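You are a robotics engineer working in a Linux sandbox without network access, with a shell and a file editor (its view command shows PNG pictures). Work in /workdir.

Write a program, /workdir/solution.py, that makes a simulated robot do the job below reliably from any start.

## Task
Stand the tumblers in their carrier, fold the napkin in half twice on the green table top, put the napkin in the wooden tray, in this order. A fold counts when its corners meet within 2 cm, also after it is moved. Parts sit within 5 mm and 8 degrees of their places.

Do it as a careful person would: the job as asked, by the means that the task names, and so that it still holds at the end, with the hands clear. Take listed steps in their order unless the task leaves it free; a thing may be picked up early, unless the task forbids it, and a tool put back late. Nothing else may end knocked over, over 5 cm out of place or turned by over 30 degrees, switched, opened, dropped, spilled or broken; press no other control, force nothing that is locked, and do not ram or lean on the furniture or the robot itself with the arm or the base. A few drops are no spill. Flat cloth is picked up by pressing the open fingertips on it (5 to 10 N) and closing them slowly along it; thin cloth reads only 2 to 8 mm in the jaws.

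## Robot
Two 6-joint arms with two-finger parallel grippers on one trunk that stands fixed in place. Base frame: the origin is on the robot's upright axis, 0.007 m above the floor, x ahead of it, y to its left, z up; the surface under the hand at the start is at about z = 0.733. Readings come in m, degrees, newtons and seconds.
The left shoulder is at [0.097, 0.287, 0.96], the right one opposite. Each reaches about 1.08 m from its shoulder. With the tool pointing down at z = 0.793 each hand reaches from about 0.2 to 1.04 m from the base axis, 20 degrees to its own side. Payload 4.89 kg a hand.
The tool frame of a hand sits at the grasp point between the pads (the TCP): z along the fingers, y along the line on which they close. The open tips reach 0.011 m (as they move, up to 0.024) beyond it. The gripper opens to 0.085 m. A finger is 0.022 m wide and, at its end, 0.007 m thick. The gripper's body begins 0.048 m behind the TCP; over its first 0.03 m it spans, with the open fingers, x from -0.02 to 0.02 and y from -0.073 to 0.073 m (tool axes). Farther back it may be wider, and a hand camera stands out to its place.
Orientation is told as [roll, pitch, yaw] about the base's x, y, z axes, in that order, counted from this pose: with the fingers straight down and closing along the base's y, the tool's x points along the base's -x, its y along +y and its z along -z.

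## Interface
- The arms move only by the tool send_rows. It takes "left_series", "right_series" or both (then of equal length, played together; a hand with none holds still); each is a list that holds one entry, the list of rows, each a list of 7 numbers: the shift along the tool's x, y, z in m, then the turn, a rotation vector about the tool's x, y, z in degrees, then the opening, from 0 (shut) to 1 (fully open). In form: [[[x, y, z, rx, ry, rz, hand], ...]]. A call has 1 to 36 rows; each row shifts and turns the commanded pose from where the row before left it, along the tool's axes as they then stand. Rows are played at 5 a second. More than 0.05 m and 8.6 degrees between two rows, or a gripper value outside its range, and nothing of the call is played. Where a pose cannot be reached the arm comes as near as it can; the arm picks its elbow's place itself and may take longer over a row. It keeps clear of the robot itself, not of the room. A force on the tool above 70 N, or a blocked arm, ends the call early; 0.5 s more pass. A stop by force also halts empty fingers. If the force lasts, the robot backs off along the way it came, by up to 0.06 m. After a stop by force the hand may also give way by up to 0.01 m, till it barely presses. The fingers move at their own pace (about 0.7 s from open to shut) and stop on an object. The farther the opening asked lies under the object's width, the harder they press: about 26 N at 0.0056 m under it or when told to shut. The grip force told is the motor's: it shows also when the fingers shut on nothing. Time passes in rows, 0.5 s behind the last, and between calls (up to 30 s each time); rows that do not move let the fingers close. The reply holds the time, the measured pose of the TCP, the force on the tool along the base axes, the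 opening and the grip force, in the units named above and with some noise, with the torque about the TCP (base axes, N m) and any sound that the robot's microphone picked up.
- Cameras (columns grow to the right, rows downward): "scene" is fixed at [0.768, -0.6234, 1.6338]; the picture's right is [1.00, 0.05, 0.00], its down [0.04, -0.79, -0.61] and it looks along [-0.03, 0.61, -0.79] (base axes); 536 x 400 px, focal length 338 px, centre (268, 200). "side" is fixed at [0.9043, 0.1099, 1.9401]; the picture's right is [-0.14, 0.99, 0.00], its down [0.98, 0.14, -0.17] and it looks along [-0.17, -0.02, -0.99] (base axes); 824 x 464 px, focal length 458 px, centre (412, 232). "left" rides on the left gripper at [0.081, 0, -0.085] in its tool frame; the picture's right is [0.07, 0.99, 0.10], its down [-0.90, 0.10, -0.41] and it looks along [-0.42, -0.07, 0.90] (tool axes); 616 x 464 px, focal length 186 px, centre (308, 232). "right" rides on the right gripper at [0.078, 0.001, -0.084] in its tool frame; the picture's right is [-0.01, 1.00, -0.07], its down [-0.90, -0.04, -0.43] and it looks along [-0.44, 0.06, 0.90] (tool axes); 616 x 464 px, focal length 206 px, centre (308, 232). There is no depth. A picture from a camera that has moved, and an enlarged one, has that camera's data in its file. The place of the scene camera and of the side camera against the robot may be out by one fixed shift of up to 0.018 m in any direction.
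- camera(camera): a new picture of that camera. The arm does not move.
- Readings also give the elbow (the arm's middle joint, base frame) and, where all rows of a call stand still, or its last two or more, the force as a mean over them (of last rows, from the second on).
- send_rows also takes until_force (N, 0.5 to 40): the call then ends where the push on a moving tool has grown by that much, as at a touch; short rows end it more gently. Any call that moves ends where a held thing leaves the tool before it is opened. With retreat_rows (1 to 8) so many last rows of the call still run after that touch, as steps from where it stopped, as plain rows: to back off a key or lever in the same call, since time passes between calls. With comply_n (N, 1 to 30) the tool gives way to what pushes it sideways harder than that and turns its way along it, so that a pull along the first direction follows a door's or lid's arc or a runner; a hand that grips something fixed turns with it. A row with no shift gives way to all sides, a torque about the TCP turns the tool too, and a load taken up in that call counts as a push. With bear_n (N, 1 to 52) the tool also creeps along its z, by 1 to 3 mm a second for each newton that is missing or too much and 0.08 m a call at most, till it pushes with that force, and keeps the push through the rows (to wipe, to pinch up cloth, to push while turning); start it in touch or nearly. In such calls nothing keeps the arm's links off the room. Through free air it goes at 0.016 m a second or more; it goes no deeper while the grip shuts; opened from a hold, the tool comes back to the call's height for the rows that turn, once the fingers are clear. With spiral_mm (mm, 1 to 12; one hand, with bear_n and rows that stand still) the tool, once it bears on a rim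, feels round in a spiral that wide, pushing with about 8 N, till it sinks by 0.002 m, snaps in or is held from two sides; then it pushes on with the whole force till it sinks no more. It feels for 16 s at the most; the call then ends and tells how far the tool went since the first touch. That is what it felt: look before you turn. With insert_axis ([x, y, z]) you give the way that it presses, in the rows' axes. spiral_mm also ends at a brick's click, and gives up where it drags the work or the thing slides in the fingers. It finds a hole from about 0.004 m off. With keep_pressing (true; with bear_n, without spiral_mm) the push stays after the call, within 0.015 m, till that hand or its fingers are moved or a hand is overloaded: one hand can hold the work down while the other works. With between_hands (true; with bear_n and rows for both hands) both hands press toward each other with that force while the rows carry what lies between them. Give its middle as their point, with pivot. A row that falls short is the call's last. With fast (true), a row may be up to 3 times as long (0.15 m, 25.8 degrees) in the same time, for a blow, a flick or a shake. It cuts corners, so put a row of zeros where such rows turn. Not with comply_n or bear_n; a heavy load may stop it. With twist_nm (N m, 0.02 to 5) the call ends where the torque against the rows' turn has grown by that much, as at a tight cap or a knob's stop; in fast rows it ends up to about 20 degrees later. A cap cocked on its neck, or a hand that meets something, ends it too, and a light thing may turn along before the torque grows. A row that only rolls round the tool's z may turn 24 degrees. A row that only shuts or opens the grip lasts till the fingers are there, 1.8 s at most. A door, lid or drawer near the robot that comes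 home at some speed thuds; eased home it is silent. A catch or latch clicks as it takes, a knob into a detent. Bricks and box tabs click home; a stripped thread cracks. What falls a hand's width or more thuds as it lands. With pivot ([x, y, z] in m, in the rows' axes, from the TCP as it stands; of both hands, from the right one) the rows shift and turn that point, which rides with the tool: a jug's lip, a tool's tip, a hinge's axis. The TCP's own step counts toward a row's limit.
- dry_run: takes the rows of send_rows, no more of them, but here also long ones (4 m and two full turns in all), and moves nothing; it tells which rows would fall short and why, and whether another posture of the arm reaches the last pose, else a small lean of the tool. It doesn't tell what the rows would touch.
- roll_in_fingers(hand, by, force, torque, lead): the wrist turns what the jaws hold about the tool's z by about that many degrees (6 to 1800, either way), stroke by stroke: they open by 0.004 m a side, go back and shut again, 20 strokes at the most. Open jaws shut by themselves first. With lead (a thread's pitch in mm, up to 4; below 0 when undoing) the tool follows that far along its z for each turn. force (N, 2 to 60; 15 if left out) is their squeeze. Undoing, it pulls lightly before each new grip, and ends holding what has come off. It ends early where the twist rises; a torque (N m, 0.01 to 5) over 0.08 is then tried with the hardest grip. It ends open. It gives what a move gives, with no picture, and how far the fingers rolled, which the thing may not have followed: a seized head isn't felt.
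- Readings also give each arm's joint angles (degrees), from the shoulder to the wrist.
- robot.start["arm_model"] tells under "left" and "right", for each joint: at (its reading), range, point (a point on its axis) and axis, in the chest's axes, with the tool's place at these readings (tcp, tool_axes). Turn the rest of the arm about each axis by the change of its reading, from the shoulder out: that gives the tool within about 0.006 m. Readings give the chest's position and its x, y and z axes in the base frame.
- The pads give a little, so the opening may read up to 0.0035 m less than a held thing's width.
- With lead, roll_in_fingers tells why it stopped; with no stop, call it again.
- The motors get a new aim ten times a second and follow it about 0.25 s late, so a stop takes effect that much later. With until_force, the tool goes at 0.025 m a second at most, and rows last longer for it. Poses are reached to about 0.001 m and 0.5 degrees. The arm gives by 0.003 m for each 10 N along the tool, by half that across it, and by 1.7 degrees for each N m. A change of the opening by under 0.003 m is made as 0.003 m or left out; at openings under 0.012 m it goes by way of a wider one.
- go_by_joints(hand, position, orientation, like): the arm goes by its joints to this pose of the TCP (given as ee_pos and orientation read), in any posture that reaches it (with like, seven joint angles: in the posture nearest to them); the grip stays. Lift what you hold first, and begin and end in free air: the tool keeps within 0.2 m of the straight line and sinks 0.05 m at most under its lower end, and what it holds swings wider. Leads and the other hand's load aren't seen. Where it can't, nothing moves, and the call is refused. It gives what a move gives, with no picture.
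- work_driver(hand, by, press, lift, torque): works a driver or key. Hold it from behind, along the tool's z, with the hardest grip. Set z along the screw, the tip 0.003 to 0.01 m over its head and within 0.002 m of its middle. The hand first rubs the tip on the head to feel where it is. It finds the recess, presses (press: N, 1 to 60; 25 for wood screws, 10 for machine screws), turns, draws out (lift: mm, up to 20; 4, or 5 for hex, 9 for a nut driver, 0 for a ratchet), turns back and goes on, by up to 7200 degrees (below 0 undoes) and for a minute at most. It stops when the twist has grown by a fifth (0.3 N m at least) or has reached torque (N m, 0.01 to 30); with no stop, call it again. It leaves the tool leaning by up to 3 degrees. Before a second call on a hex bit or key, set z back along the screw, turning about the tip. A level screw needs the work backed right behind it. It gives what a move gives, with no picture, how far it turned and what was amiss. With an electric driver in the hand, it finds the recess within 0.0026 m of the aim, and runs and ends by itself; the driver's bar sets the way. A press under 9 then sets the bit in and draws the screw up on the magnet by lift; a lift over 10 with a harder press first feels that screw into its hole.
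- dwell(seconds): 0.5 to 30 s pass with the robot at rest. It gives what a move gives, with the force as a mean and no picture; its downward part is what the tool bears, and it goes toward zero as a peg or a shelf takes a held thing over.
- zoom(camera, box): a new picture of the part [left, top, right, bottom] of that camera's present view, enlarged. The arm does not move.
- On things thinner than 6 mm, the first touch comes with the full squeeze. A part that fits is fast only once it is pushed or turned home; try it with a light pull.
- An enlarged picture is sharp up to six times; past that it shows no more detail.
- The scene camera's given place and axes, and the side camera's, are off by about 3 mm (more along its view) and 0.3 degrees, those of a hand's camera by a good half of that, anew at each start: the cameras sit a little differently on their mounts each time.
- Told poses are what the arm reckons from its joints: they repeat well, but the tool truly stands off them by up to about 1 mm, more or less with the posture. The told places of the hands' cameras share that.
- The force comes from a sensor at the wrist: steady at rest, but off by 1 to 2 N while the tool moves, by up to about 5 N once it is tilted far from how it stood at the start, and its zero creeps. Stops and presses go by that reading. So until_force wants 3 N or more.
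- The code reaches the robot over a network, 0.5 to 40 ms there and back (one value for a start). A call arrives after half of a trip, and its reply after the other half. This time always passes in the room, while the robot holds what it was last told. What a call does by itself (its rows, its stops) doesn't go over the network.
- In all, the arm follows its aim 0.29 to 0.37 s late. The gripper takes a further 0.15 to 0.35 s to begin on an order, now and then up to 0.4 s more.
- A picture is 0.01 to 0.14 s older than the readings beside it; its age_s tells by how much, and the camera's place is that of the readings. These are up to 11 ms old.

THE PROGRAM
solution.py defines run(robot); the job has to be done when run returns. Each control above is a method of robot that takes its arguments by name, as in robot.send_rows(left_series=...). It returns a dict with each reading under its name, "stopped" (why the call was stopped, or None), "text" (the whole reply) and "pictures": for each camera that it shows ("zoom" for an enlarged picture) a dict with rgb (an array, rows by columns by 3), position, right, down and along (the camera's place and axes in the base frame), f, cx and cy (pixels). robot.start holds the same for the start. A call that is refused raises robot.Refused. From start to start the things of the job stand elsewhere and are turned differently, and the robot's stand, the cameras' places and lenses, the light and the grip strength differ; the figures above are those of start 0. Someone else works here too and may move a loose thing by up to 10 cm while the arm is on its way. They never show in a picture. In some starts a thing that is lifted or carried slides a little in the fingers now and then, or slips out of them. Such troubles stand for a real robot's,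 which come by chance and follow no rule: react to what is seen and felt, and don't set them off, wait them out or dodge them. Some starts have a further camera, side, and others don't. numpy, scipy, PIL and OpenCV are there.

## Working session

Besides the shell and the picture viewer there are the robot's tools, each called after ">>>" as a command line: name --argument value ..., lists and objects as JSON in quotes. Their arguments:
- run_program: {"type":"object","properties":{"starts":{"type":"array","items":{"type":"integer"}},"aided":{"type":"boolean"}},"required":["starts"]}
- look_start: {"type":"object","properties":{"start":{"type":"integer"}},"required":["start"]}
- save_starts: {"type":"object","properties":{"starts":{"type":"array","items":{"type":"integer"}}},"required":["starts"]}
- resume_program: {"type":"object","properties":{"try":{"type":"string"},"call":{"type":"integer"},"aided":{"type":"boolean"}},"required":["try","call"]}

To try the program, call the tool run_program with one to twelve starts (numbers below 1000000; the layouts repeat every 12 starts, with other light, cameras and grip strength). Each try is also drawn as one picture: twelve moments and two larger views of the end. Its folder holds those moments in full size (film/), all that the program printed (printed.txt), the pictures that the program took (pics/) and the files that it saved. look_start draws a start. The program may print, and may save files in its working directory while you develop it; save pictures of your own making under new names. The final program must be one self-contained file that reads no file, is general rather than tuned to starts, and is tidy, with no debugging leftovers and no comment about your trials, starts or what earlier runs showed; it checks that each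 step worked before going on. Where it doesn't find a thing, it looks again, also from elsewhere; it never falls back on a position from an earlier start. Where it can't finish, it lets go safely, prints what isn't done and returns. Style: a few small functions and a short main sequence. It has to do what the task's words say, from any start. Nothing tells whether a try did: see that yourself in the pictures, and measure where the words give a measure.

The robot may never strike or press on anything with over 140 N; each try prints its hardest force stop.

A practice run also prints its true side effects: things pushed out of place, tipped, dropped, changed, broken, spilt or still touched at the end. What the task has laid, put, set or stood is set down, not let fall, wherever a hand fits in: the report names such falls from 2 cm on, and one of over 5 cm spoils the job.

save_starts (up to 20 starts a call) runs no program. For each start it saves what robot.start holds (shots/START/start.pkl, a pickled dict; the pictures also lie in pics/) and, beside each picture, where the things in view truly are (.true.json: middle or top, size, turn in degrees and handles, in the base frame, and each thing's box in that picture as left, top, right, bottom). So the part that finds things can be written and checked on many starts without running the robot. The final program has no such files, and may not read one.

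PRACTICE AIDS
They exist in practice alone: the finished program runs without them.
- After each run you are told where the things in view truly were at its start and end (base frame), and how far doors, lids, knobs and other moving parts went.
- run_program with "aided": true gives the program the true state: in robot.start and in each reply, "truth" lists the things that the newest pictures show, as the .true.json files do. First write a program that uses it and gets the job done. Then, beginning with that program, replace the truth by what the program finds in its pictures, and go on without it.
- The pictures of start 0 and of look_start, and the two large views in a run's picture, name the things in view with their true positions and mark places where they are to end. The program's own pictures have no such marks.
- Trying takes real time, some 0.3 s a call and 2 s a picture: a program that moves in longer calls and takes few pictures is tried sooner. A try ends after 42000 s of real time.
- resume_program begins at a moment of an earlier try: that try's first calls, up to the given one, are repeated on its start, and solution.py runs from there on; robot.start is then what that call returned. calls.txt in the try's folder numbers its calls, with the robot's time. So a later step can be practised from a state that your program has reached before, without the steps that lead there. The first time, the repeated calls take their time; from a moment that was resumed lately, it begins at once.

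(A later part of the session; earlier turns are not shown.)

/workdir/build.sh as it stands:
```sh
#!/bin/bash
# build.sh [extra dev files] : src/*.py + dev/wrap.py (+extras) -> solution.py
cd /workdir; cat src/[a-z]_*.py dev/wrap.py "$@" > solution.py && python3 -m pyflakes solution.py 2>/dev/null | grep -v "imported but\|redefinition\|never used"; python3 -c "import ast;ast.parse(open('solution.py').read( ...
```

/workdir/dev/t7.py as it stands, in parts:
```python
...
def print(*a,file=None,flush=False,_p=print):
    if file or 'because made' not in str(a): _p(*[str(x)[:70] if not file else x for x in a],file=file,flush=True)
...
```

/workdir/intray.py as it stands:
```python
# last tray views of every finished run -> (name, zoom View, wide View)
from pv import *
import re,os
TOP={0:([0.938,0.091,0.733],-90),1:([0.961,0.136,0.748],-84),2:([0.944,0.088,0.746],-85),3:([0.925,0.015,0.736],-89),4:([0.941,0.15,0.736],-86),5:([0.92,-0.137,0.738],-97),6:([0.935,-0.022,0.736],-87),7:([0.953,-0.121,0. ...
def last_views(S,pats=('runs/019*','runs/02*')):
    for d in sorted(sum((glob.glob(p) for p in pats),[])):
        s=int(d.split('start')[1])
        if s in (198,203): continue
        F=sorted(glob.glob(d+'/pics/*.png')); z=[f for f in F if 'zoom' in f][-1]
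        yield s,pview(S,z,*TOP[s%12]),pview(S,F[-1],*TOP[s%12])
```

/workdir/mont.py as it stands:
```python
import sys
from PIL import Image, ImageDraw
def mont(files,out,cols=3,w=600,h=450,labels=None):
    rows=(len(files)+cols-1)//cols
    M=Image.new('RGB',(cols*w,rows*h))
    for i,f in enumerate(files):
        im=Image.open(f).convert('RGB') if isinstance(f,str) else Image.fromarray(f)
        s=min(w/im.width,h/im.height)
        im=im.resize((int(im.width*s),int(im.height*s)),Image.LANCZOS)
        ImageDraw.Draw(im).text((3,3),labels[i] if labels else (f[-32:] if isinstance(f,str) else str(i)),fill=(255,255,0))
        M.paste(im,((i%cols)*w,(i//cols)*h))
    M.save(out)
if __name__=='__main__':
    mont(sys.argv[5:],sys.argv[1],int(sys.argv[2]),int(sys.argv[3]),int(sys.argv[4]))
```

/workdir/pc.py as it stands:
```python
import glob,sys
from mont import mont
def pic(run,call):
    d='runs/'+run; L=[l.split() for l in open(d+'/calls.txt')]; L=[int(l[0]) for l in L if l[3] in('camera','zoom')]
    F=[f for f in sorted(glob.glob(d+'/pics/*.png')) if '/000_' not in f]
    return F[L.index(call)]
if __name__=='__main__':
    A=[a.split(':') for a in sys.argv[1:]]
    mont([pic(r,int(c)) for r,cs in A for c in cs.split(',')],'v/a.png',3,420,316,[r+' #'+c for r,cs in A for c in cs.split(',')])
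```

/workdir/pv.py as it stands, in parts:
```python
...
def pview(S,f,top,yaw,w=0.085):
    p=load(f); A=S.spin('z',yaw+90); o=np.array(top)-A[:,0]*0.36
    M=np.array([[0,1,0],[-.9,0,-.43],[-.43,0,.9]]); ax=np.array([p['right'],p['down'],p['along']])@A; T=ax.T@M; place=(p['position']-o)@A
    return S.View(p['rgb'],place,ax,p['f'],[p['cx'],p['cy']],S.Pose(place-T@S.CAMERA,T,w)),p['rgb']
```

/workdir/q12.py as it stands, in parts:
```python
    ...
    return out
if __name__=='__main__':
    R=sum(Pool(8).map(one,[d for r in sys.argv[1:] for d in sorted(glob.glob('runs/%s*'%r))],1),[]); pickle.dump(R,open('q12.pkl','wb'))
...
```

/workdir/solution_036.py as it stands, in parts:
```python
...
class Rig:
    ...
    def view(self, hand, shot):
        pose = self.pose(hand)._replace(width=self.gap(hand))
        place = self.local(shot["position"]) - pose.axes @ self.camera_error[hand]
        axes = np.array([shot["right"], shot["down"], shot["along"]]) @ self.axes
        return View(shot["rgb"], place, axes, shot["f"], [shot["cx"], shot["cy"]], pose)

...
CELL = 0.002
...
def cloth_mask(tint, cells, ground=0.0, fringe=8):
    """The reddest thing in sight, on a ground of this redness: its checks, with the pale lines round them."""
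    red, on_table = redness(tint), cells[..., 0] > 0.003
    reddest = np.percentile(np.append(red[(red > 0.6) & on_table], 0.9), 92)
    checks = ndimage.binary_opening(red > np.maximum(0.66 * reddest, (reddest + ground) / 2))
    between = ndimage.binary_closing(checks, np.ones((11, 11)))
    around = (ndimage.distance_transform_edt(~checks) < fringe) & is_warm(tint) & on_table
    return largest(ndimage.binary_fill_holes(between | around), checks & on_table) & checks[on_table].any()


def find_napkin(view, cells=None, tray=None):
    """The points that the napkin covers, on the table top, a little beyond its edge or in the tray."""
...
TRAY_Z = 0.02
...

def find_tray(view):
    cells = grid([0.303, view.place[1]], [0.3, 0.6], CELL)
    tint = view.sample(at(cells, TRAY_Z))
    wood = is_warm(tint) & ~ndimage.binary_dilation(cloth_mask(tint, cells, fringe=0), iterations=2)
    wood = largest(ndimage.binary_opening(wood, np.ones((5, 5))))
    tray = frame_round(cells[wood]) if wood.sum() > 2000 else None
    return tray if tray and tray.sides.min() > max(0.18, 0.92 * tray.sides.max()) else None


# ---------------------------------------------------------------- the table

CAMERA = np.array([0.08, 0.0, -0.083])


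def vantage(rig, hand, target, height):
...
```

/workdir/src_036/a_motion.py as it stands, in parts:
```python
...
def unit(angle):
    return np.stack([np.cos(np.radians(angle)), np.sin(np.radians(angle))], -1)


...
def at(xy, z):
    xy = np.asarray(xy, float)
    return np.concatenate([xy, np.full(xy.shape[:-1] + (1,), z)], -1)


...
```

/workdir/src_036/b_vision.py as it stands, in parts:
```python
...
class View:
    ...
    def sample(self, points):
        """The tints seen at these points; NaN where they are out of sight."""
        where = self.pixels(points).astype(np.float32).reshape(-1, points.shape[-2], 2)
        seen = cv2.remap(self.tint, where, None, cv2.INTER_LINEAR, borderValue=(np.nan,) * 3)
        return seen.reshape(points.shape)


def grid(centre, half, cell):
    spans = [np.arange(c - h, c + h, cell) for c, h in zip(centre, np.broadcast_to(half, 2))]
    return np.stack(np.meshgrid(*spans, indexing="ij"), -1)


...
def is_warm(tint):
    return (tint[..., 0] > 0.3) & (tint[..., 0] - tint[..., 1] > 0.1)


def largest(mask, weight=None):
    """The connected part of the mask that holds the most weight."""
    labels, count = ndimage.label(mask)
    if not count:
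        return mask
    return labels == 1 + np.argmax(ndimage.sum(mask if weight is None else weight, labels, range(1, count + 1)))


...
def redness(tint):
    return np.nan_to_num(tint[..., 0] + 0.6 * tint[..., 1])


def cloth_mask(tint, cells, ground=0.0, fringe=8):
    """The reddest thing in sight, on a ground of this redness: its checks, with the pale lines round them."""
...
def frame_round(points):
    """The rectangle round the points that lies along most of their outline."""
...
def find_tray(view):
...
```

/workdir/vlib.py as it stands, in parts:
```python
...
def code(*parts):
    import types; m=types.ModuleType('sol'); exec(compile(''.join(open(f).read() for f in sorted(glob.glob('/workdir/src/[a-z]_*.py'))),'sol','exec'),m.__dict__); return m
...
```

View /workdir/v/a.png

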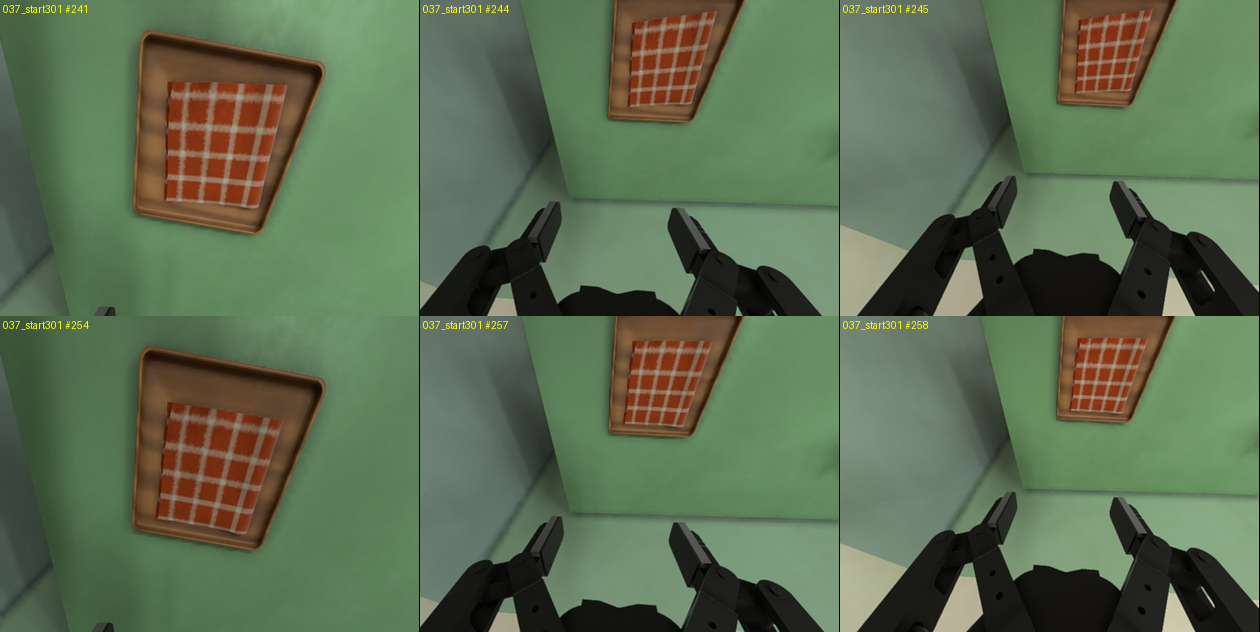

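```bash
cd /workdir && cat pv.py | head -30; cat > q15.py <<'EOF'
from intray import *
from pc import pic
from scipy import ndimage
S=code(); out=[]
for c in (241,244,254,257):
    v,rgb=pview(S,pic('037_start301',c),*TOP[301%12])
    cells=S.grid([0.303,v.place[1]],[0.3,0.6],S.CELL); tint=v.sample(S.at(cells,S.TRAY_Z))
    warm=S.is_warm(tint); cl=ndimage.binary_dilation(S.cloth_mask(tint,cells,fringe=0),iterations=2)
    wood=S.largest(ndimage.binary_opening(warm&~cl,np.ones((5,5))))
    print(c,wood.sum(),S.frame_round(cells[wood]),S.find_tray(v), 'red wood',np.percentile(S.redness(tint)[warm],[5,25,50,75,92]).round(2))
    im=np.zeros(warm.shape+(3,),np.uint8); im[np.isnan(tint[...,0])]=60; im[warm]=(0,120,120); im[cl]=(0,0,255); im[wood]=(255,255,255)
    r=np.clip(S.redness(tint)*200,0,255).astype(np.uint8)
    out.append(np.vstack([im[:,150:450],np.dstack([r]*3)[:,150:450]]))
cv2.imwrite('v/b.png',np.hstack(out))
EOF
python3 q15.py; for s in 297 298 304; do echo == $s; cat runs/037_start$s/printed.txt; done
```

```text
from vlib import *
def pview(S,f,top,yaw,w=0.085):
    p=load(f); A=S.spin('z',yaw+90); o=np.array(top)-A[:,0]*0.36
    M=np.array([[0,1,0],[-.9,0,-.43],[-.43,0,.9]]); ax=np.array([p['right'],p['down'],p['along']])@A; T=ax.T@M; place=(p['position']-o)@A
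    return S.View(p['rgb'],place,ax,p['f'],[p['cx'],p['cy']],S.Pose(place-T@S.CAMERA,T,w)),p['rgb']
241 1680 Square(centre=array([ 0.2855, -0.378 ]), turn=np.float64(-3.75), sides=array([0.0899, 0.2506])) None red wood [0.51 0.57 0.61 0.82 0.9 ]
244 2629 Square(centre=array([ 0.2125, -0.3719]), turn=np.float64(-3.75), sides=array([0.2402, 0.2559])) Square(centre=array([ 0.2125, -0.3719]), turn=np.float64(-3.75), sides=array([0.2402, 0.2559])) red wood [0.49 0.57 0.62 0.83 0.9 ]
254 1198 Square(centre=array([ 0.2836, -0.4224]), turn=np.float64(-3.5), sides=array([0.0885, 0.1623])) None red wood [0.51 0.58 0.62 0.82 0.9 ]
257 2644 Square(centre=array([ 0.2122, -0.3725]), turn=np.float64(-3.75), sides=array([0.2395, 0.2562])) Square(centre=array([ 0.2122, -0.3725]), turn=np.float64(-3.75), sides=array([0.2395, 0.2562])) red wood [0.49 0.58 0.62 0.83 0.9 ]
== 297
Looking again, because the fingers shut on nothing.
== 298
Looking again, because the fingers shut on nothing.
== 304
Looking again, because the fingers shut on nothing.
```

View /workdir/v/b.png

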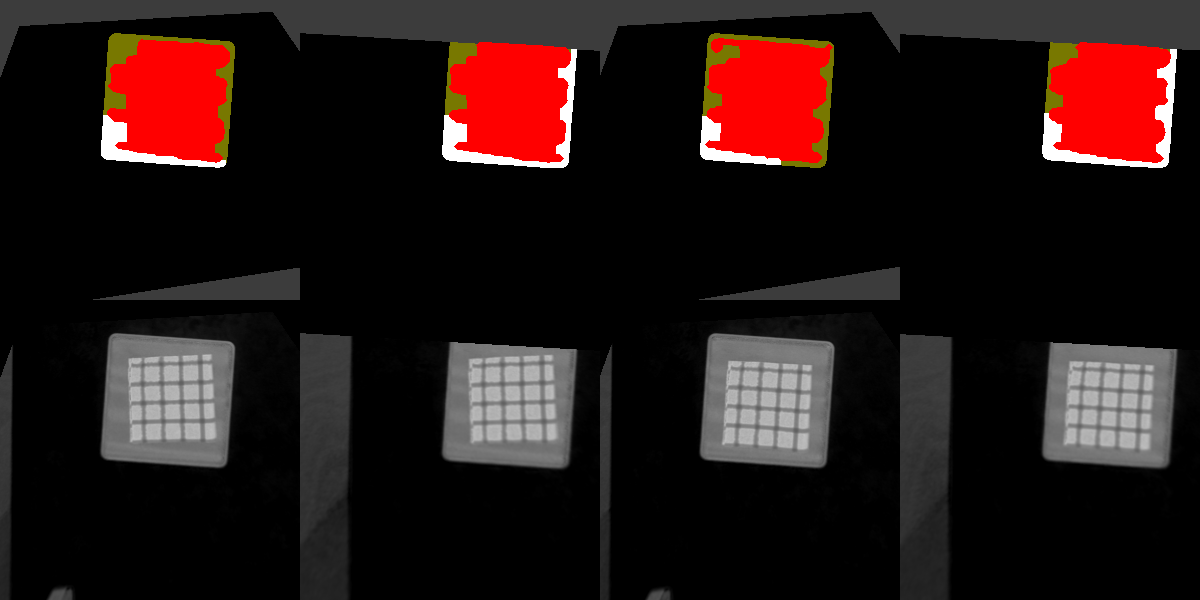

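```bash
cd /workdir && cat > q16.py <<'EOF'
from intray import *
from scipy import ndimage
S=code(); R=[]
for d in sorted(glob.glob('runs/0[23]*')):
    s=int(d.split('start')[1]); F=sorted(glob.glob(d+'/pics/*.png')); Z=[f for f in F if 'zoom' in f]
    if not Z or 'right' not in F[-1] or 'Not done' in open(d+'/printed.txt').read(): continue
    v,rgb=pview(S,Z[-2 if s==301 else -1],*TOP[s%12])
    cells=S.grid([0.303,v.place[1]],[0.3,0.6],S.CELL); tint=v.sample(S.at(cells,S.TRAY_Z))
    w=S.largest(ndimage.binary_fill_holes(ndimage.binary_opening(S.is_warm(tint),np.ones((5,5)))))
    f=S.frame_round(cells[w]); old=S.find_tray(v); red=S.redness(tint)
    u=abs((cells-f.centre)@S.unit(f.turn+np.array([0,90])).T).max(-1)
    wood=red[(u>0.105)&(u<0.12)]; cl=np.percentile(red[u<0.08],92)
    R.append((np.median(wood)/cl,d,np.percentile(wood,[50,90]).round(2),round(cl,2),f.sides.round(3),round(w.sum()*4e-6/f.sides.prod(),3),None if old is None else ((old.centre-f.centre)*1e3).round(1)))
R.sort(key=lambda r:-r[0]); print(len(R))
for r in R[:16]+R[-4:]: print('%.2f'%r[0],*r[1:])
print('fill',min(r[5] for r in R),'ratio',min(r[4].min()/r[4].max() for r in R),'sides',min(r[4].min() for r in R),max(r[4].max() for r in R),'dc',max(abs(r[6]).max() for r in R if r[6] is not None))
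EOF
python3 q16.py
```

```text
106
0.64 runs/037_start301 [0.58 0.62] 0.91 [0.255 0.255] 0.995 None
0.60 runs/036_start290 [0.66 0.69] 1.09 [0.26  0.261] 0.993 [0. 0.]
0.57 runs/023_start230 [0.56 0.6 ] 0.98 [0.262 0.262] 0.995 [0. 0.]
0.53 runs/025_start238 [0.52 0.54] 0.97 [0.272 0.272] 0.993 [0. 0.]
0.49 runs/021_start205 [0.62 0.66] 1.25 [0.255 0.255] 0.991 [0. 0.]
0.46 runs/030_start265 [0.55 0.59] 1.19 [0.256 0.256] 0.991 [0. 0.]
0.45 runs/031_start276 [0.5  0.54] 1.1 [0.247 0.247] 0.994 [0. 0.]
0.45 runs/022_start220 [0.51 0.55] 1.12 [0.251 0.25 ] 0.992 [0. 0.]
0.45 runs/025_start245 [0.64 0.67] 1.4 [0.261 0.261] 0.993 [0. 0.]
0.45 runs/037_start296 [0.47 0.5 ] 1.04 [0.263 0.262] 0.993 [0. 0.]
0.44 runs/021_start210 [0.57 0.61] 1.29 [0.255 0.254] 0.995 [0. 0.]
0.44 runs/023_start234 [0.54 0.58] 1.22 [0.26 0.26] 0.992 [0. 0.]
0.44 runs/020_start195 [0.54 0.57] 1.23 [0.265 0.265] 0.992 [0. 0.]
0.43 runs/031_start279 [0.58 0.61] 1.37 [0.264 0.264] 0.994 [0. 0.]
0.42 runs/036_start293 [0.36 0.39] 0.85 [0.262 0.262] 0.994 [0. 0.]
0.42 runs/030_start271 [0.55 0.6 ] 1.32 [0.242 0.245] 0.99 [0. 0.]
0.18 runs/030_start264 [0.32 0.39] 1.72 [0.249 0.248] 0.993 [0. 0.]
0.18 runs/025_start241 [0.27 0.33] 1.45 [0.254 0.253] 0.99 [0. 0.]
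0.17 runs/022_start221 [0.27 0.32] 1.62 [0.261 0.261] 0.992 [0. 0.]
0.13 runs/031_start273 [0.11 0.23] 0.85 [0.232 0.231] 0.997 [0. 0.]
fill 0.985 ratio 0.9877551020408163 sides 0.231 0.272 dc 0.0
```

```bash
cd /workdir && for s in 297 298 304; do echo == $s; awk '{printf "%s%s ", $1, substr($4,1,1)}' runs/037_start$s/calls.txt | cut -c1-560; echo; done; ls runs/037_start297
```

```text
== 297
1s 2c 3c 4c 5s 6s 7s 8s 9c 10c 11s 12c 13c 14s 15c 16c 17s 18s 19s 20c 21z 22s 23c 24s 25s 26s 27s 28s 29s 30c 31z 32s 33c 34s 35s 36s 37s 38s 39c 40s 41s 42s 43s 44s 45c 46z 47s 48c 49s 50s 51s 52s 53s 54c 55s 56s 57s 58s 59s 60c 61z 62s 63c 64s 65s 66s 67s 68s 69c 70s 71s 72s 73s 74s 75c 76z 77s 78c 79s 80s 81s 82s 83s 84c 85s 86s 87s 88s 89s 90c 91z 92s 93c 94s 95s 96s 97s 98s 99c 100s 101s 102s 103s 104s 105c 106z 107s 108c 109s 110s 111s 112s 113s 114c 115s 116s 117s 118s 119s 120c 121z 122s 123s 124s 125c 126z 127s 128c 129z 130s 131c 132z 133s 134

== 298
1s 2c 3c 4c 5s 6s 7s 8s 9c 10c 11s 12c 13c 14s 15c 16c 17s 18s 19s 20c 21z 22s 23c 24s 25s 26s 27s 28s 29s 30c 31z 32s 33c 34s 35s 36s 37s 38s 39c 40s 41s 42s 43s 44s 45c 46z 47s 48c 49s 50s 51s 52s 53s 54c 55s 56s 57s 58s 59s 60c 61z 62s 63c 64s 65s 66s 67s 68s 69c 70s 71s 72s 73s 74s 75c 76z 77s 78c 79s 80s 81s 82s 83s 84c 85s 86s 87s 88s 89s 90c 91z 92s 93c 94s 95s 96s 97s 98s 99c 100s 101s 102s 103s 104s 105c 106z 107s 108c 109s 110s 111s 112s 113s 114c 115s 116s 117s 118s 119s 120c 121z 122s 123s 124s 125c 126z 127s 128c 129z 130s 131c 132z 133s 134

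== 304
1s 2c 3c 4c 5s 6s 7s 8s 9c 10c 11s 12c 13c 14s 15c 16c 17s 18s 19s 20c 21z 22s 23c 24s 25s 26s 27s 28s 29c 30s 31s 32s 33s 34s 35c 36z 37s 38c 39s 40s 41s 42s 43s 44c 45s 46s 47s 48s 49s 50c 51z 52s 53c 54s 55s 56s 57s 58s 59s 60c 61z 62s 63c 64s 65s 66s 67s 68s 69c 70s 71s 72s 73s 74s 75c 76z 77s 78c 79s 80s 81s 82s 83s 84c 85s 86s 87s 88s 89s 90c 91z 92s 93c 94s 95s 96s 97s 98s 99c 100s 101s 102s 103s 104s 105c 106z 107s 108c 109s 110s 111s 112s 113s 114c 115s 116s 117s 118s 119s 120c 121z 122s 123s 124s 125c 126z 127s 128c 129z 130s 131c 132z 133s 134

calls.txt
film
film.png
pics
printed.txt
solution.py
```

```bash
cd /workdir && python3 pc.py 037_start297:21,23,31 037_start298:21,23,31 037_start304:51,53,61
```

```text
(no output)
```

View /workdir/v/a.png

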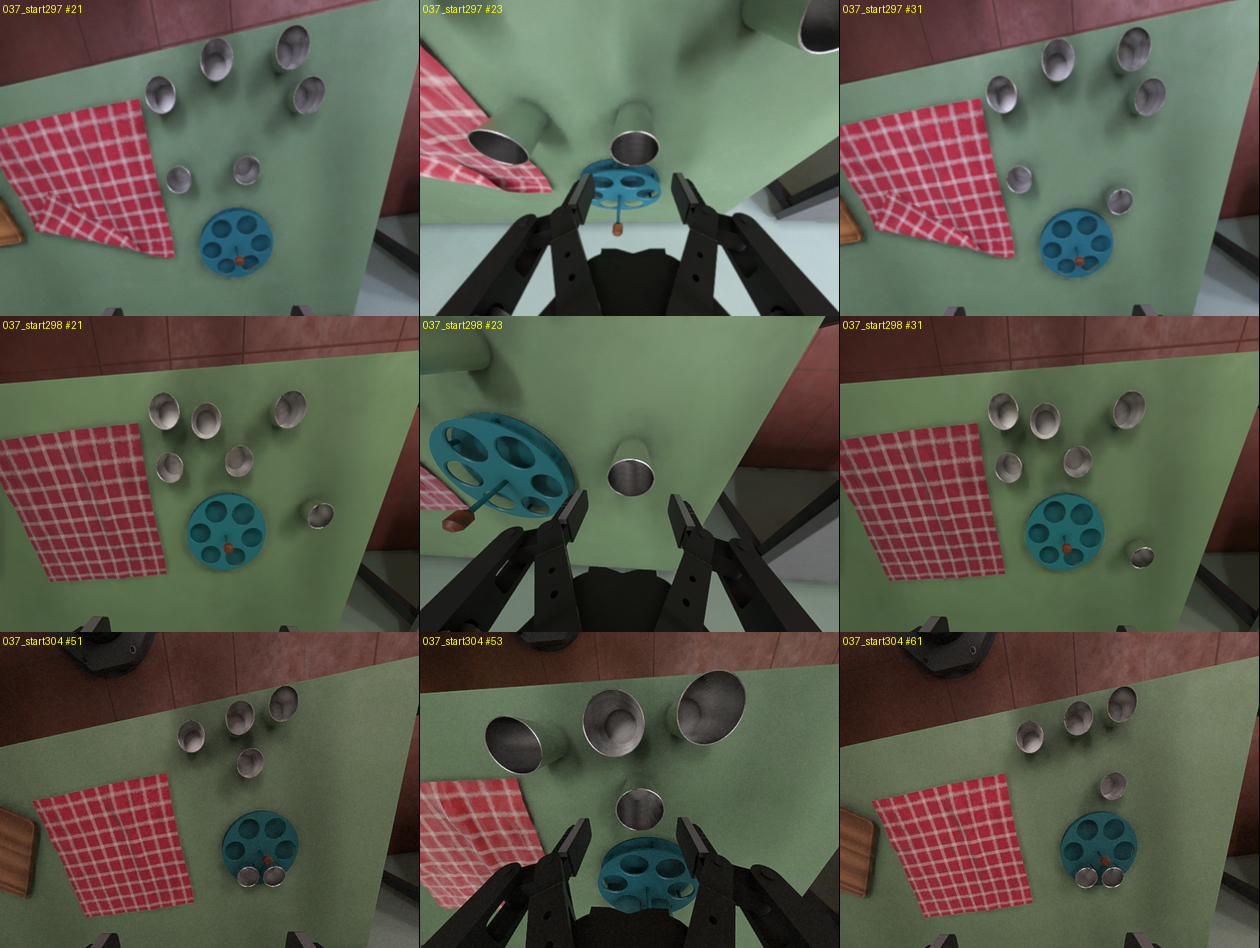

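```bash
cd /workdir && nproc && cat > q17.py <<'EOF'
from intray import *
import types,sys
from multiprocessing import Pool
src=open('solution_036.py').read()
def version(t):
    m=types.ModuleType('m'); exec(src.replace('0.66 * reddest','%g * reddest'%t),m.__dict__); return m
TS=(0.66,0.72,0.76,0.8,0.84); M=[version(t) for t in TS]; S=M[0]
def one(d):
    s=int(d.split('start')[1]); F=[f for f in sorted(glob.glob(d+'/pics/*.png')) if '/000_' not in f]; out=[]
    first=next(i for i in range(1,len(F)) if 'zoom' in F[i] and 'right' in F[i-1])
    for i in range(first,len(F)):
        f=F[i]
        if i+1<len(F) and 'zoom' in F[i+1]: continue
        v,_=pview(S,f,*TOP[s%12],w=0.0 if 'zoom' not in f else 0.085)
        cells=None
        if 'zoom' not in f:
            if abs(v.axes[0,2])<0.5: kind='hover'
            else:
                kind='ends'; way=1 if v.place[0]>0.1 and i>len(F)-22 else -1
                tcp=v.place+v.axes[2]*0.11+v.axes[1]*0.035
                cells=S.grid([0.12+0.07*way,tcp[1]],[0.065,0.08],0.002)
        else: kind='zoom'
        R=[m.find_napkin(v,cells) for m in M]
        if R[0] is None: continue
        ext=lambda c:np.array([(c@S.unit(a)).max() for a in range(0,360,45)])
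        out.append((kind,f,[999 if r is None else round(abs(ext(r)-ext(R[0])).max()*1e3) for r in R[1:]]))
    return out
if __name__=='__main__':
    D=sorted(glob.glob('runs/03[0167]*')+glob.glob('runs/02[35]*'))
    R=sum(Pool(4).map(one,D),[]); pickle.dump(R,open('q17.pkl','wb'))
    for k in ('zoom','hover','ends'):
        E=np.array([r[2] for r in R if r[0]==k]); print(k,len(E),'>2mm',(E>2).sum(0),'>5mm',(E>5).sum(0),'>15',(E>15).sum(0))
EOF
time python3 q17.py
```

```text
2Traceback (most recent call last):
  File "/workdir/q17.py", line 30, in <module>
    R=sum(Pool(4).map(one,D),[]); pickle.dump(R,open('q17.pkl','wb'))
TypeError: can only concatenate list (not "NoneType") to list

real	4m55.534s
user	8m44.181s
sys	0m38.845s
```

```bash
cd /workdir && python3 - <<'EOF'
s=open('q17.py').read()
print(s[s.index('def one'):])
EOF
grep -n "def one\|^def " intray.py pv.py vlib.py | head -20
```

```text
def one(d):
    s=int(d.split('start')[1]); F=[f for f in sorted(glob.glob(d+'/pics/*.png')) if '/000_' not in f]; out=[]
    first=next(i for i in range(1,len(F)) if 'zoom' in F[i] and 'right' in F[i-1])
    for i in range(first,len(F)):
        f=F[i]
        if i+1<len(F) and 'zoom' in F[i+1]: continue
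        v,_=pview(S,f,*TOP[s%12],w=0.0 if 'zoom' not in f else 0.085)
        cells=None
        if 'zoom' not in f:
            if abs(v.axes[0,2])<0.5: kind='hover'
            else:
                kind='ends'; way=1 if v.place[0]>0.1 and i>len(F)-22 else -1
                tcp=v.place+v.axes[2]*0.11+v.axes[1]*0.035
                cells=S.grid([0.12+0.07*way,tcp[1]],[0.065,0.08],0.002)
        else: kind='zoom'
        R=[m.find_napkin(v,cells) for m in M]
        if R[0] is None: continue
        ext=lambda c:np.array([(c@S.unit(a)).max() for a in range(0,360,45)])
        out.append((kind,f,[999 if r is None else round(abs(ext(r)-ext(R[0])).max()*1e3) for r in R[1:]]))
    return out
if __name__=='__main__':
    D=sorted(glob.glob('runs/03[0167]*')+glob.glob('runs/02[35]*'))
    R=sum(Pool(4).map(one,D),[]); pickle.dump(R,open('q17.pkl','wb'))
    for k in ('zoom','hover','ends'):
        E=np.array([r[2] for r in R if r[0]==k]); print(k,len(E),'>2mm',(E>2).sum(0),'>5mm',(E>5).sum(0),'>15',(E>15).sum(0))

intray.py:5:def last_views(S,pats=('runs/019*','runs/02*')):
pv.py:2:def pview(S,f,top,yaw,w=0.085):
vlib.py:3:def load(f):
vlib.py:7:def proj(pic,P):
vlib.py:10:def rect(pic,c,z,half,res):
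vlib.py:15:def truth(s):
vlib.py:22:def named(T,n): return [t for t in T if t['name']==n]
vlib.py:23:def views(d):
vlib.py:30:def rgb(v): return cv2.imread(v['file'])[:,:,::-1].copy()
vlib.py:31:def code(*parts):
vlib.py:33:def mk(S,v): return S.View(rgb(v),v['place'],v['axes'],v['f'],v['centre'],S.Pose(*v['pose'][:2],v['gap']))
vlib.py:34:def shotview(S,s,h):
```

```bash
cd /workdir && python3 - <<'EOF'
s=open('q17.py').read()
s=s.replace("if __name__=='__main__':","    return out\nif __name__=='__main__':").replace('Pool(4)','Pool(2)')
open('q17.py','w').write(s)
EOF
time python3 q17.py
```

```text
Traceback (most recent call last):
  File "/workdir/q17.py", line 31, in <module>
    R=sum(Pool(2).map(one,D),[]); pickle.dump(R,open('q17.pkl','wb'))
TypeError: can only concatenate list (not "NoneType") to list

real	4m29.729s
user	7m35.359s
sys	0m32.460s
```

```bash
cd /workdir && python3 - <<'EOF'
s=open('q17.py').read()
s=s.replace("    return out\n    return out\n","    return out\n")
s=s.replace("first=next(i for i in range(1,len(F)) if 'zoom' in F[i] and 'right' in F[i-1])","first=next((i for i in range(1,len(F)) if 'zoom' in F[i] and 'right' in F[i-1]),len(F))")
open('q17.py','w').write(s)
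import q17
print(q17.one('runs/023_start226')); [print(r) for r in q17.one('runs/037_start301')]
EOF
time python3 q17.py
```

```text
[]
('zoom', 'runs/037_start301/pics/140_zoom.png', [0, 0, 0, 0])
('zoom', 'runs/037_start301/pics/143_zoom.png', [0, 0, 0, 0])
('zoom', 'runs/037_start301/pics/147_zoom.png', [0, 0, 0, 0])
('hover', 'runs/037_start301/pics/149_right.png', [3, 7, 7, 11])
('hover', 'runs/037_start301/pics/154_left.png', [20, 20, 34, 37])
('hover', 'runs/037_start301/pics/155_right.png', [7, 33, 44, 45])
('hover', 'runs/037_start301/pics/166_left.png', [0, 0, 1, 1])
('hover', 'runs/037_start301/pics/167_right.png', [0, 0, 1, 1])
('hover', 'runs/037_start301/pics/169_left.png', [1, 3, 7, 13])
('ends', 'runs/037_start301/pics/170_right.png', [4, 6, 7, 7])
('zoom', 'runs/037_start301/pics/180_zoom.png', [0, 0, 0, 0])
('hover', 'runs/037_start301/pics/183_right.png', [14, 14, 14, 16])
('zoom', 'runs/037_start301/pics/190_zoom.png', [0, 0, 0, 0])
('hover', 'runs/037_start301/pics/193_right.png', [18, 18, 20, 82])
('hover', 'runs/037_start301/pics/198_right.png', [2, 2, 3, 4])
('hover', 'runs/037_start301/pics/206_left.png', [4, 28, 28, 28])
('hover', 'runs/037_start301/pics/207_right.png', [14, 18, 38, 58])
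('hover', 'runs/037_start301/pics/209_left.png', [0, 0, 10, 10])
('hover', 'runs/037_start301/pics/210_right.png', [0, 0, 1, 11])
('zoom', 'runs/037_start301/pics/220_zoom.png', [0, 0, 0, 0])
('zoom', 'runs/037_start301/pics/226_zoom.png', [0, 0, 0, 0])
('hover', 'runs/037_start301/pics/228_right.png', [3, 4, 8, 8])
('zoom', 'runs/037_start301/pics/235_zoom.png', [0, 0, 173, 173])
('hover', 'runs/037_start301/pics/238_right.png', [21, 21, 113, 113])
('zoom', 'runs/037_start301/pics/246_zoom.png', [0, 0, 0, 0])
('zoom', 'runs/037_start301/pics/251_zoom.png', [0, 0, 0, 0])
('hover', 'runs/037_start301/pics/252_right.png', [0, 0, 0, 0])
('zoom', 'runs/037_start301/pics/256_zoom.png', [0, 0, 0, 0])
('hover', 'runs/037_start301/pics/258_right.png', [16, 16, 16, 17])
('zoom', 'runs/037_start301/pics/278_zoom.png', [45, 47, 47, 48])
('zoom', 'runs/037_start301/pics/281_zoom.png', [38, 38, 40, 40])
('hover', 'runs/037_start301/pics/282_right.png', [35, 35, 37, 38])
('hover', 'runs/037_start301/pics/284_right.png', [36, 37, 41, 42])
('zoom', 'runs/037_start301/pics/291_zoom.png', [49, 49, 49, 51])
('zoom', 'runs/037_start301/pics/294_zoom.png', [38, 38, 40, 41])
('hover', 'runs/037_start301/pics/295_right.png', [34, 34, 35, 37])
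zoom 866 >2mm [ 57 106 246 355] >5mm [ 25  66 121 196] >15 [12 13 16 31]
hover 1341 >2mm [ 531  878 1087 1195] >5mm [344 605 816 982] >15 [154 294 466 706]
ends 92 >2mm [ 7 14 26 39] >5mm [ 3  5 13 23] >15 [0 0 2 4]
real	4m21.676s
user	7m54.454s
sys	0m34.366s
```

```bash
cd /workdir && cat ed.py && grep -n "def find_tray\|def cloth_mask" src/*.py && python3 - <<'EOF'
import glob
def sub(a,b):
    hits=[f for f in glob.glob('src/*.py') if a in open(f).read()]
    assert len(hits)==1,(a,hits)
    s=open(hits[0]).read(); assert s.count(a)==1; open(hits[0],'w').write(s.replace(a,b))
sub('''    checks = ndimage.binary_opening(red > np.maximum(0.66 * reddest, (reddest + ground) / 2))
''','''    excess = red - np.maximum(0.66 * reddest, (reddest + ground) / 2)
    checks = ndimage.binary_opening(excess > 0)
''')
sub('''between | around), checks & on_table) & checks[on_table].any()''','''between | around), excess * checks * on_table) & checks[on_table].any()''')
sub('''def find_tray(view):
    cells = grid([0.303, view.place[1]], [0.3, 0.6], CELL)
    tint = view.sample(at(cells, TRAY_Z))
    wood = is_warm(tint) & ~ndimage.binary_dilation(cloth_mask(tint, cells, fringe=0), iterations=2)
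    wood = largest(ndimage.binary_opening(wood, np.ones((5, 5))))
    tray = frame_round(cells[wood]) if wood.sum() > 2000 else None
    return tray if tray and tray.sides.min() > max(0.18, 0.92 * tray.sides.max()) else None
''','''def find_tray(view):
    """The square of wood, if it is wholly in sight; cloth that spoils its outline is left out."""
    cells = grid([0.303, view.place[1]], [0.3, 0.6], CELL)
    tint = view.sample(at(cells, TRAY_Z))
    cloth = ndimage.binary_dilation(cloth_mask(tint, cells, fringe=0), iterations=2)
    for warm, filled in ((ndimage.binary_fill_holes(is_warm(tint)), 0.96), (is_warm(tint) & ~cloth, 0)):
        wood = largest(ndimage.binary_opening(warm, np.ones((5, 5))))
        if wood.sum() > 2000 and np.isnan(tint[ndimage.binary_dilation(wood), 0]).sum() < 5:
            tray = frame_round(cells[wood])
            square = tray.sides.min() > max(0.21, 0.92 * tray.sides.max())
            if square and wood.sum() * CELL ** 2 > filled * tray.sides.prod():
                return tray
    return None
''')
EOF
cat > q18.py <<'EOF'
from intray import *
import types,sys
from multiprocessing import Pool
O=types.ModuleType('m'); exec(open('solution_036.py').read(),O.__dict__); S=code()
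def one(d):
    s=int(d.split('start')[1]); F=[f for f in sorted(glob.glob(d+'/pics/*.png')) if '/000_' not in f]; out=[]
    Z=[i for i in range(1,len(F)) if 'zoom' in F[i] and 'right' in F[i-1]]
    for i in Z:
        f=F[i]; v,_=pview(S,f,*TOP[s%12])
        if v.place[1]<-0.2:
            a,b=O.find_tray(v),S.find_tray(v)
            e=(a is None,b is None) if a is None or b is None else round(np.linalg.norm(a.centre-b.centre)*1e3,1)
            out.append(('tray',f,e))
            if b is not None and i+1<len(F):
                w,_=pview(S,F[i+1],*TOP[s%12]); a,c=O.find_napkin(w,tray=b),S.find_napkin(w,tray=b)
                out.append(('intray',f,0 if np.array_equal(a,c) else 'differs'))
        else:
            a,b=O.find_napkin(v),S.find_napkin(v)
            out.append(('napkin',f,0 if np.array_equal(a,b) else 'differs'))
    return out
if __name__=='__main__':
    D=sorted(glob.glob('runs/03[0167]*')+glob.glob('runs/02[01235]*'))
    R=sum(Pool(2).map(one,D),[])
    for k in ('tray','intray','napkin'):
        E=[r for r in R if r[0]==k]; print(k,len(E)); [print('  ',r) for r in E if r[2]!=0]
EOF
time python3 q18.py
```

```text
import re
def sub(f,a,b):
    s=open(f).read(); assert s.count(a)==1,(f,a,s.count(a)); open(f,'w').write(s.replace(a,b))
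def func(f,name,new):
    s=open(f).read(); m=re.search(r'^def %s\(.*?(?=^\n\n|\Z)'%name,s,re.S|re.M); open(f,'w').write(s[:m.start()]+new+s[m.end():])
src/b_vision.py:227:def cloth_mask(tint, cells, ground=0.0, fringe=8):
src/b_vision.py:281:def find_tray(view):
tray 324
   ('tray', 'runs/020_start194/pics/173_zoom.png', (True, True))
   ('tray', 'runs/020_start194/pics/214_zoom.png', (True, True))
   ('tray', 'runs/020_start197/pics/225_zoom.png', (True, True))
   ('tray', 'runs/020_start197/pics/266_zoom.png', (True, True))
   ('tray', 'runs/020_start201/pics/172_zoom.png', (True, True))
   ('tray', 'runs/020_start201/pics/213_zoom.png', (True, True))
   ('tray', 'runs/025_start244/pics/242_zoom.png', (False, True))
   ('tray', 'runs/025_start244/pics/267_zoom.png', (False, True))
   ('tray', 'runs/030_start269/pics/266_zoom.png', (True, False))
   ('tray', 'runs/030_start269/pics/269_zoom.png', (True, False))
   ('tray', 'runs/031_start274/pics/241_zoom.png', (False, True))
   ('tray', 'runs/031_start274/pics/267_zoom.png', (False, True))
   ('tray', 'runs/036_start285/pics/274_zoom.png', (False, True))
   ('tray', 'runs/036_start285/pics/300_zoom.png', (False, True))
   ('tray', 'runs/036_start285/pics/310_zoom.png', (False, True))
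   ('tray', 'runs/036_start290/pics/268_zoom.png', (True, False))
   ('tray', 'runs/036_start290/pics/271_zoom.png', (True, False))
   ('tray', 'runs/036_start292/pics/249_zoom.png', (False, True))
   ('tray', 'runs/036_start292/pics/274_zoom.png', (False, True))
   ('tray', 'runs/037_start301/pics/278_zoom.png', (True, False))
   ('tray', 'runs/037_start301/pics/281_zoom.png', (False, True))
   ('tray', 'runs/037_start301/pics/291_zoom.png', (True, False))
   ('tray', 'runs/037_start301/pics/294_zoom.png', (False, True))
intray 307
napkin 877
real	1m21.571s
user	2m28.852s
sys	0m10.607s
```

```bash
cd /workdir && cat > q19.py <<'EOF'
from intray import *
from mont import mont
from scipy import ndimage
S=code()
F=['020_start194/pics/173','020_start197/pics/225','025_start244/pics/267','031_start274/pics/267','036_start285/pics/310','036_start292/pics/274','030_start269/pics/266','030_start269/pics/269','036_start290/pics/268','036_start290/pics/271']
F=['runs/%s_zoom.png'%f for f in F]
for f in F:
    s=int(f.split('start')[1][:3]); v,_=pview(S,f,*TOP[s%12])
    cells=S.grid([0.303,v.place[1]],[0.3,0.6],S.CELL); tint=v.sample(S.at(cells,S.TRAY_Z))
    w=S.largest(ndimage.binary_opening(ndimage.binary_fill_holes(S.is_warm(tint)),np.ones((5,5)))); t=S.frame_round(cells[w])
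    print(f,v.place.round(3),t.centre,t.sides,'fill %.3f'%(w.sum()*4e-6/t.sides.prod()),'nan',np.isnan(tint[ndimage.binary_dilation(w),0]).sum())
mont(F,'v/a.png',4,320,240,[f[9:] for f in F])
EOF
python3 q19.py
```

```text
runs/020_start194/pics/173_zoom.png [ 0.327 -0.575  1.008] [ 0.1215 -0.083 ] [0.1778 0.2147] fill 0.974 nan 0
runs/020_start197/pics/225_zoom.png [ 0.547 -0.657  0.905] [ 0.132  -0.1216] [0.1778 0.1267] fill 0.977 nan 0
runs/025_start244/pics/267_zoom.png [ 0.173 -0.372  0.452] [ 0.2056 -0.3685] [0.2497 0.2497] fill 0.990 nan 17
runs/031_start274/pics/267_zoom.png [ 0.176 -0.39   0.45 ] [ 0.2568 -0.3997] [0.2676 0.2675] fill 0.988 nan 25
runs/036_start285/pics/310_zoom.png [ 0.165 -0.386  0.447] [ 0.1913 -0.3335] [0.2329 0.2325] fill 0.995 nan 19
runs/036_start292/pics/274_zoom.png [ 0.18  -0.377  0.452] [ 0.2053 -0.3638] [0.2491 0.2488] fill 0.985 nan 22
runs/030_start269/pics/266_zoom.png [ 0.257 -0.354  0.453] [ 0.3255 -0.3966] [0.2614 0.2618] fill 0.992 nan 0
runs/030_start269/pics/269_zoom.png [ 0.247 -0.444  0.503] [ 0.3257 -0.3971] [0.2618 0.2624] fill 0.991 nan 0
runs/036_start290/pics/268_zoom.png [ 0.175 -0.376  0.45 ] [ 0.2794 -0.3728] [0.2603 0.2608] fill 0.994 nan 0
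runs/036_start290/pics/271_zoom.png [ 0.168 -0.462  0.502] [ 0.2796 -0.3739] [0.2606 0.2616] fill 0.993 nan 0
```

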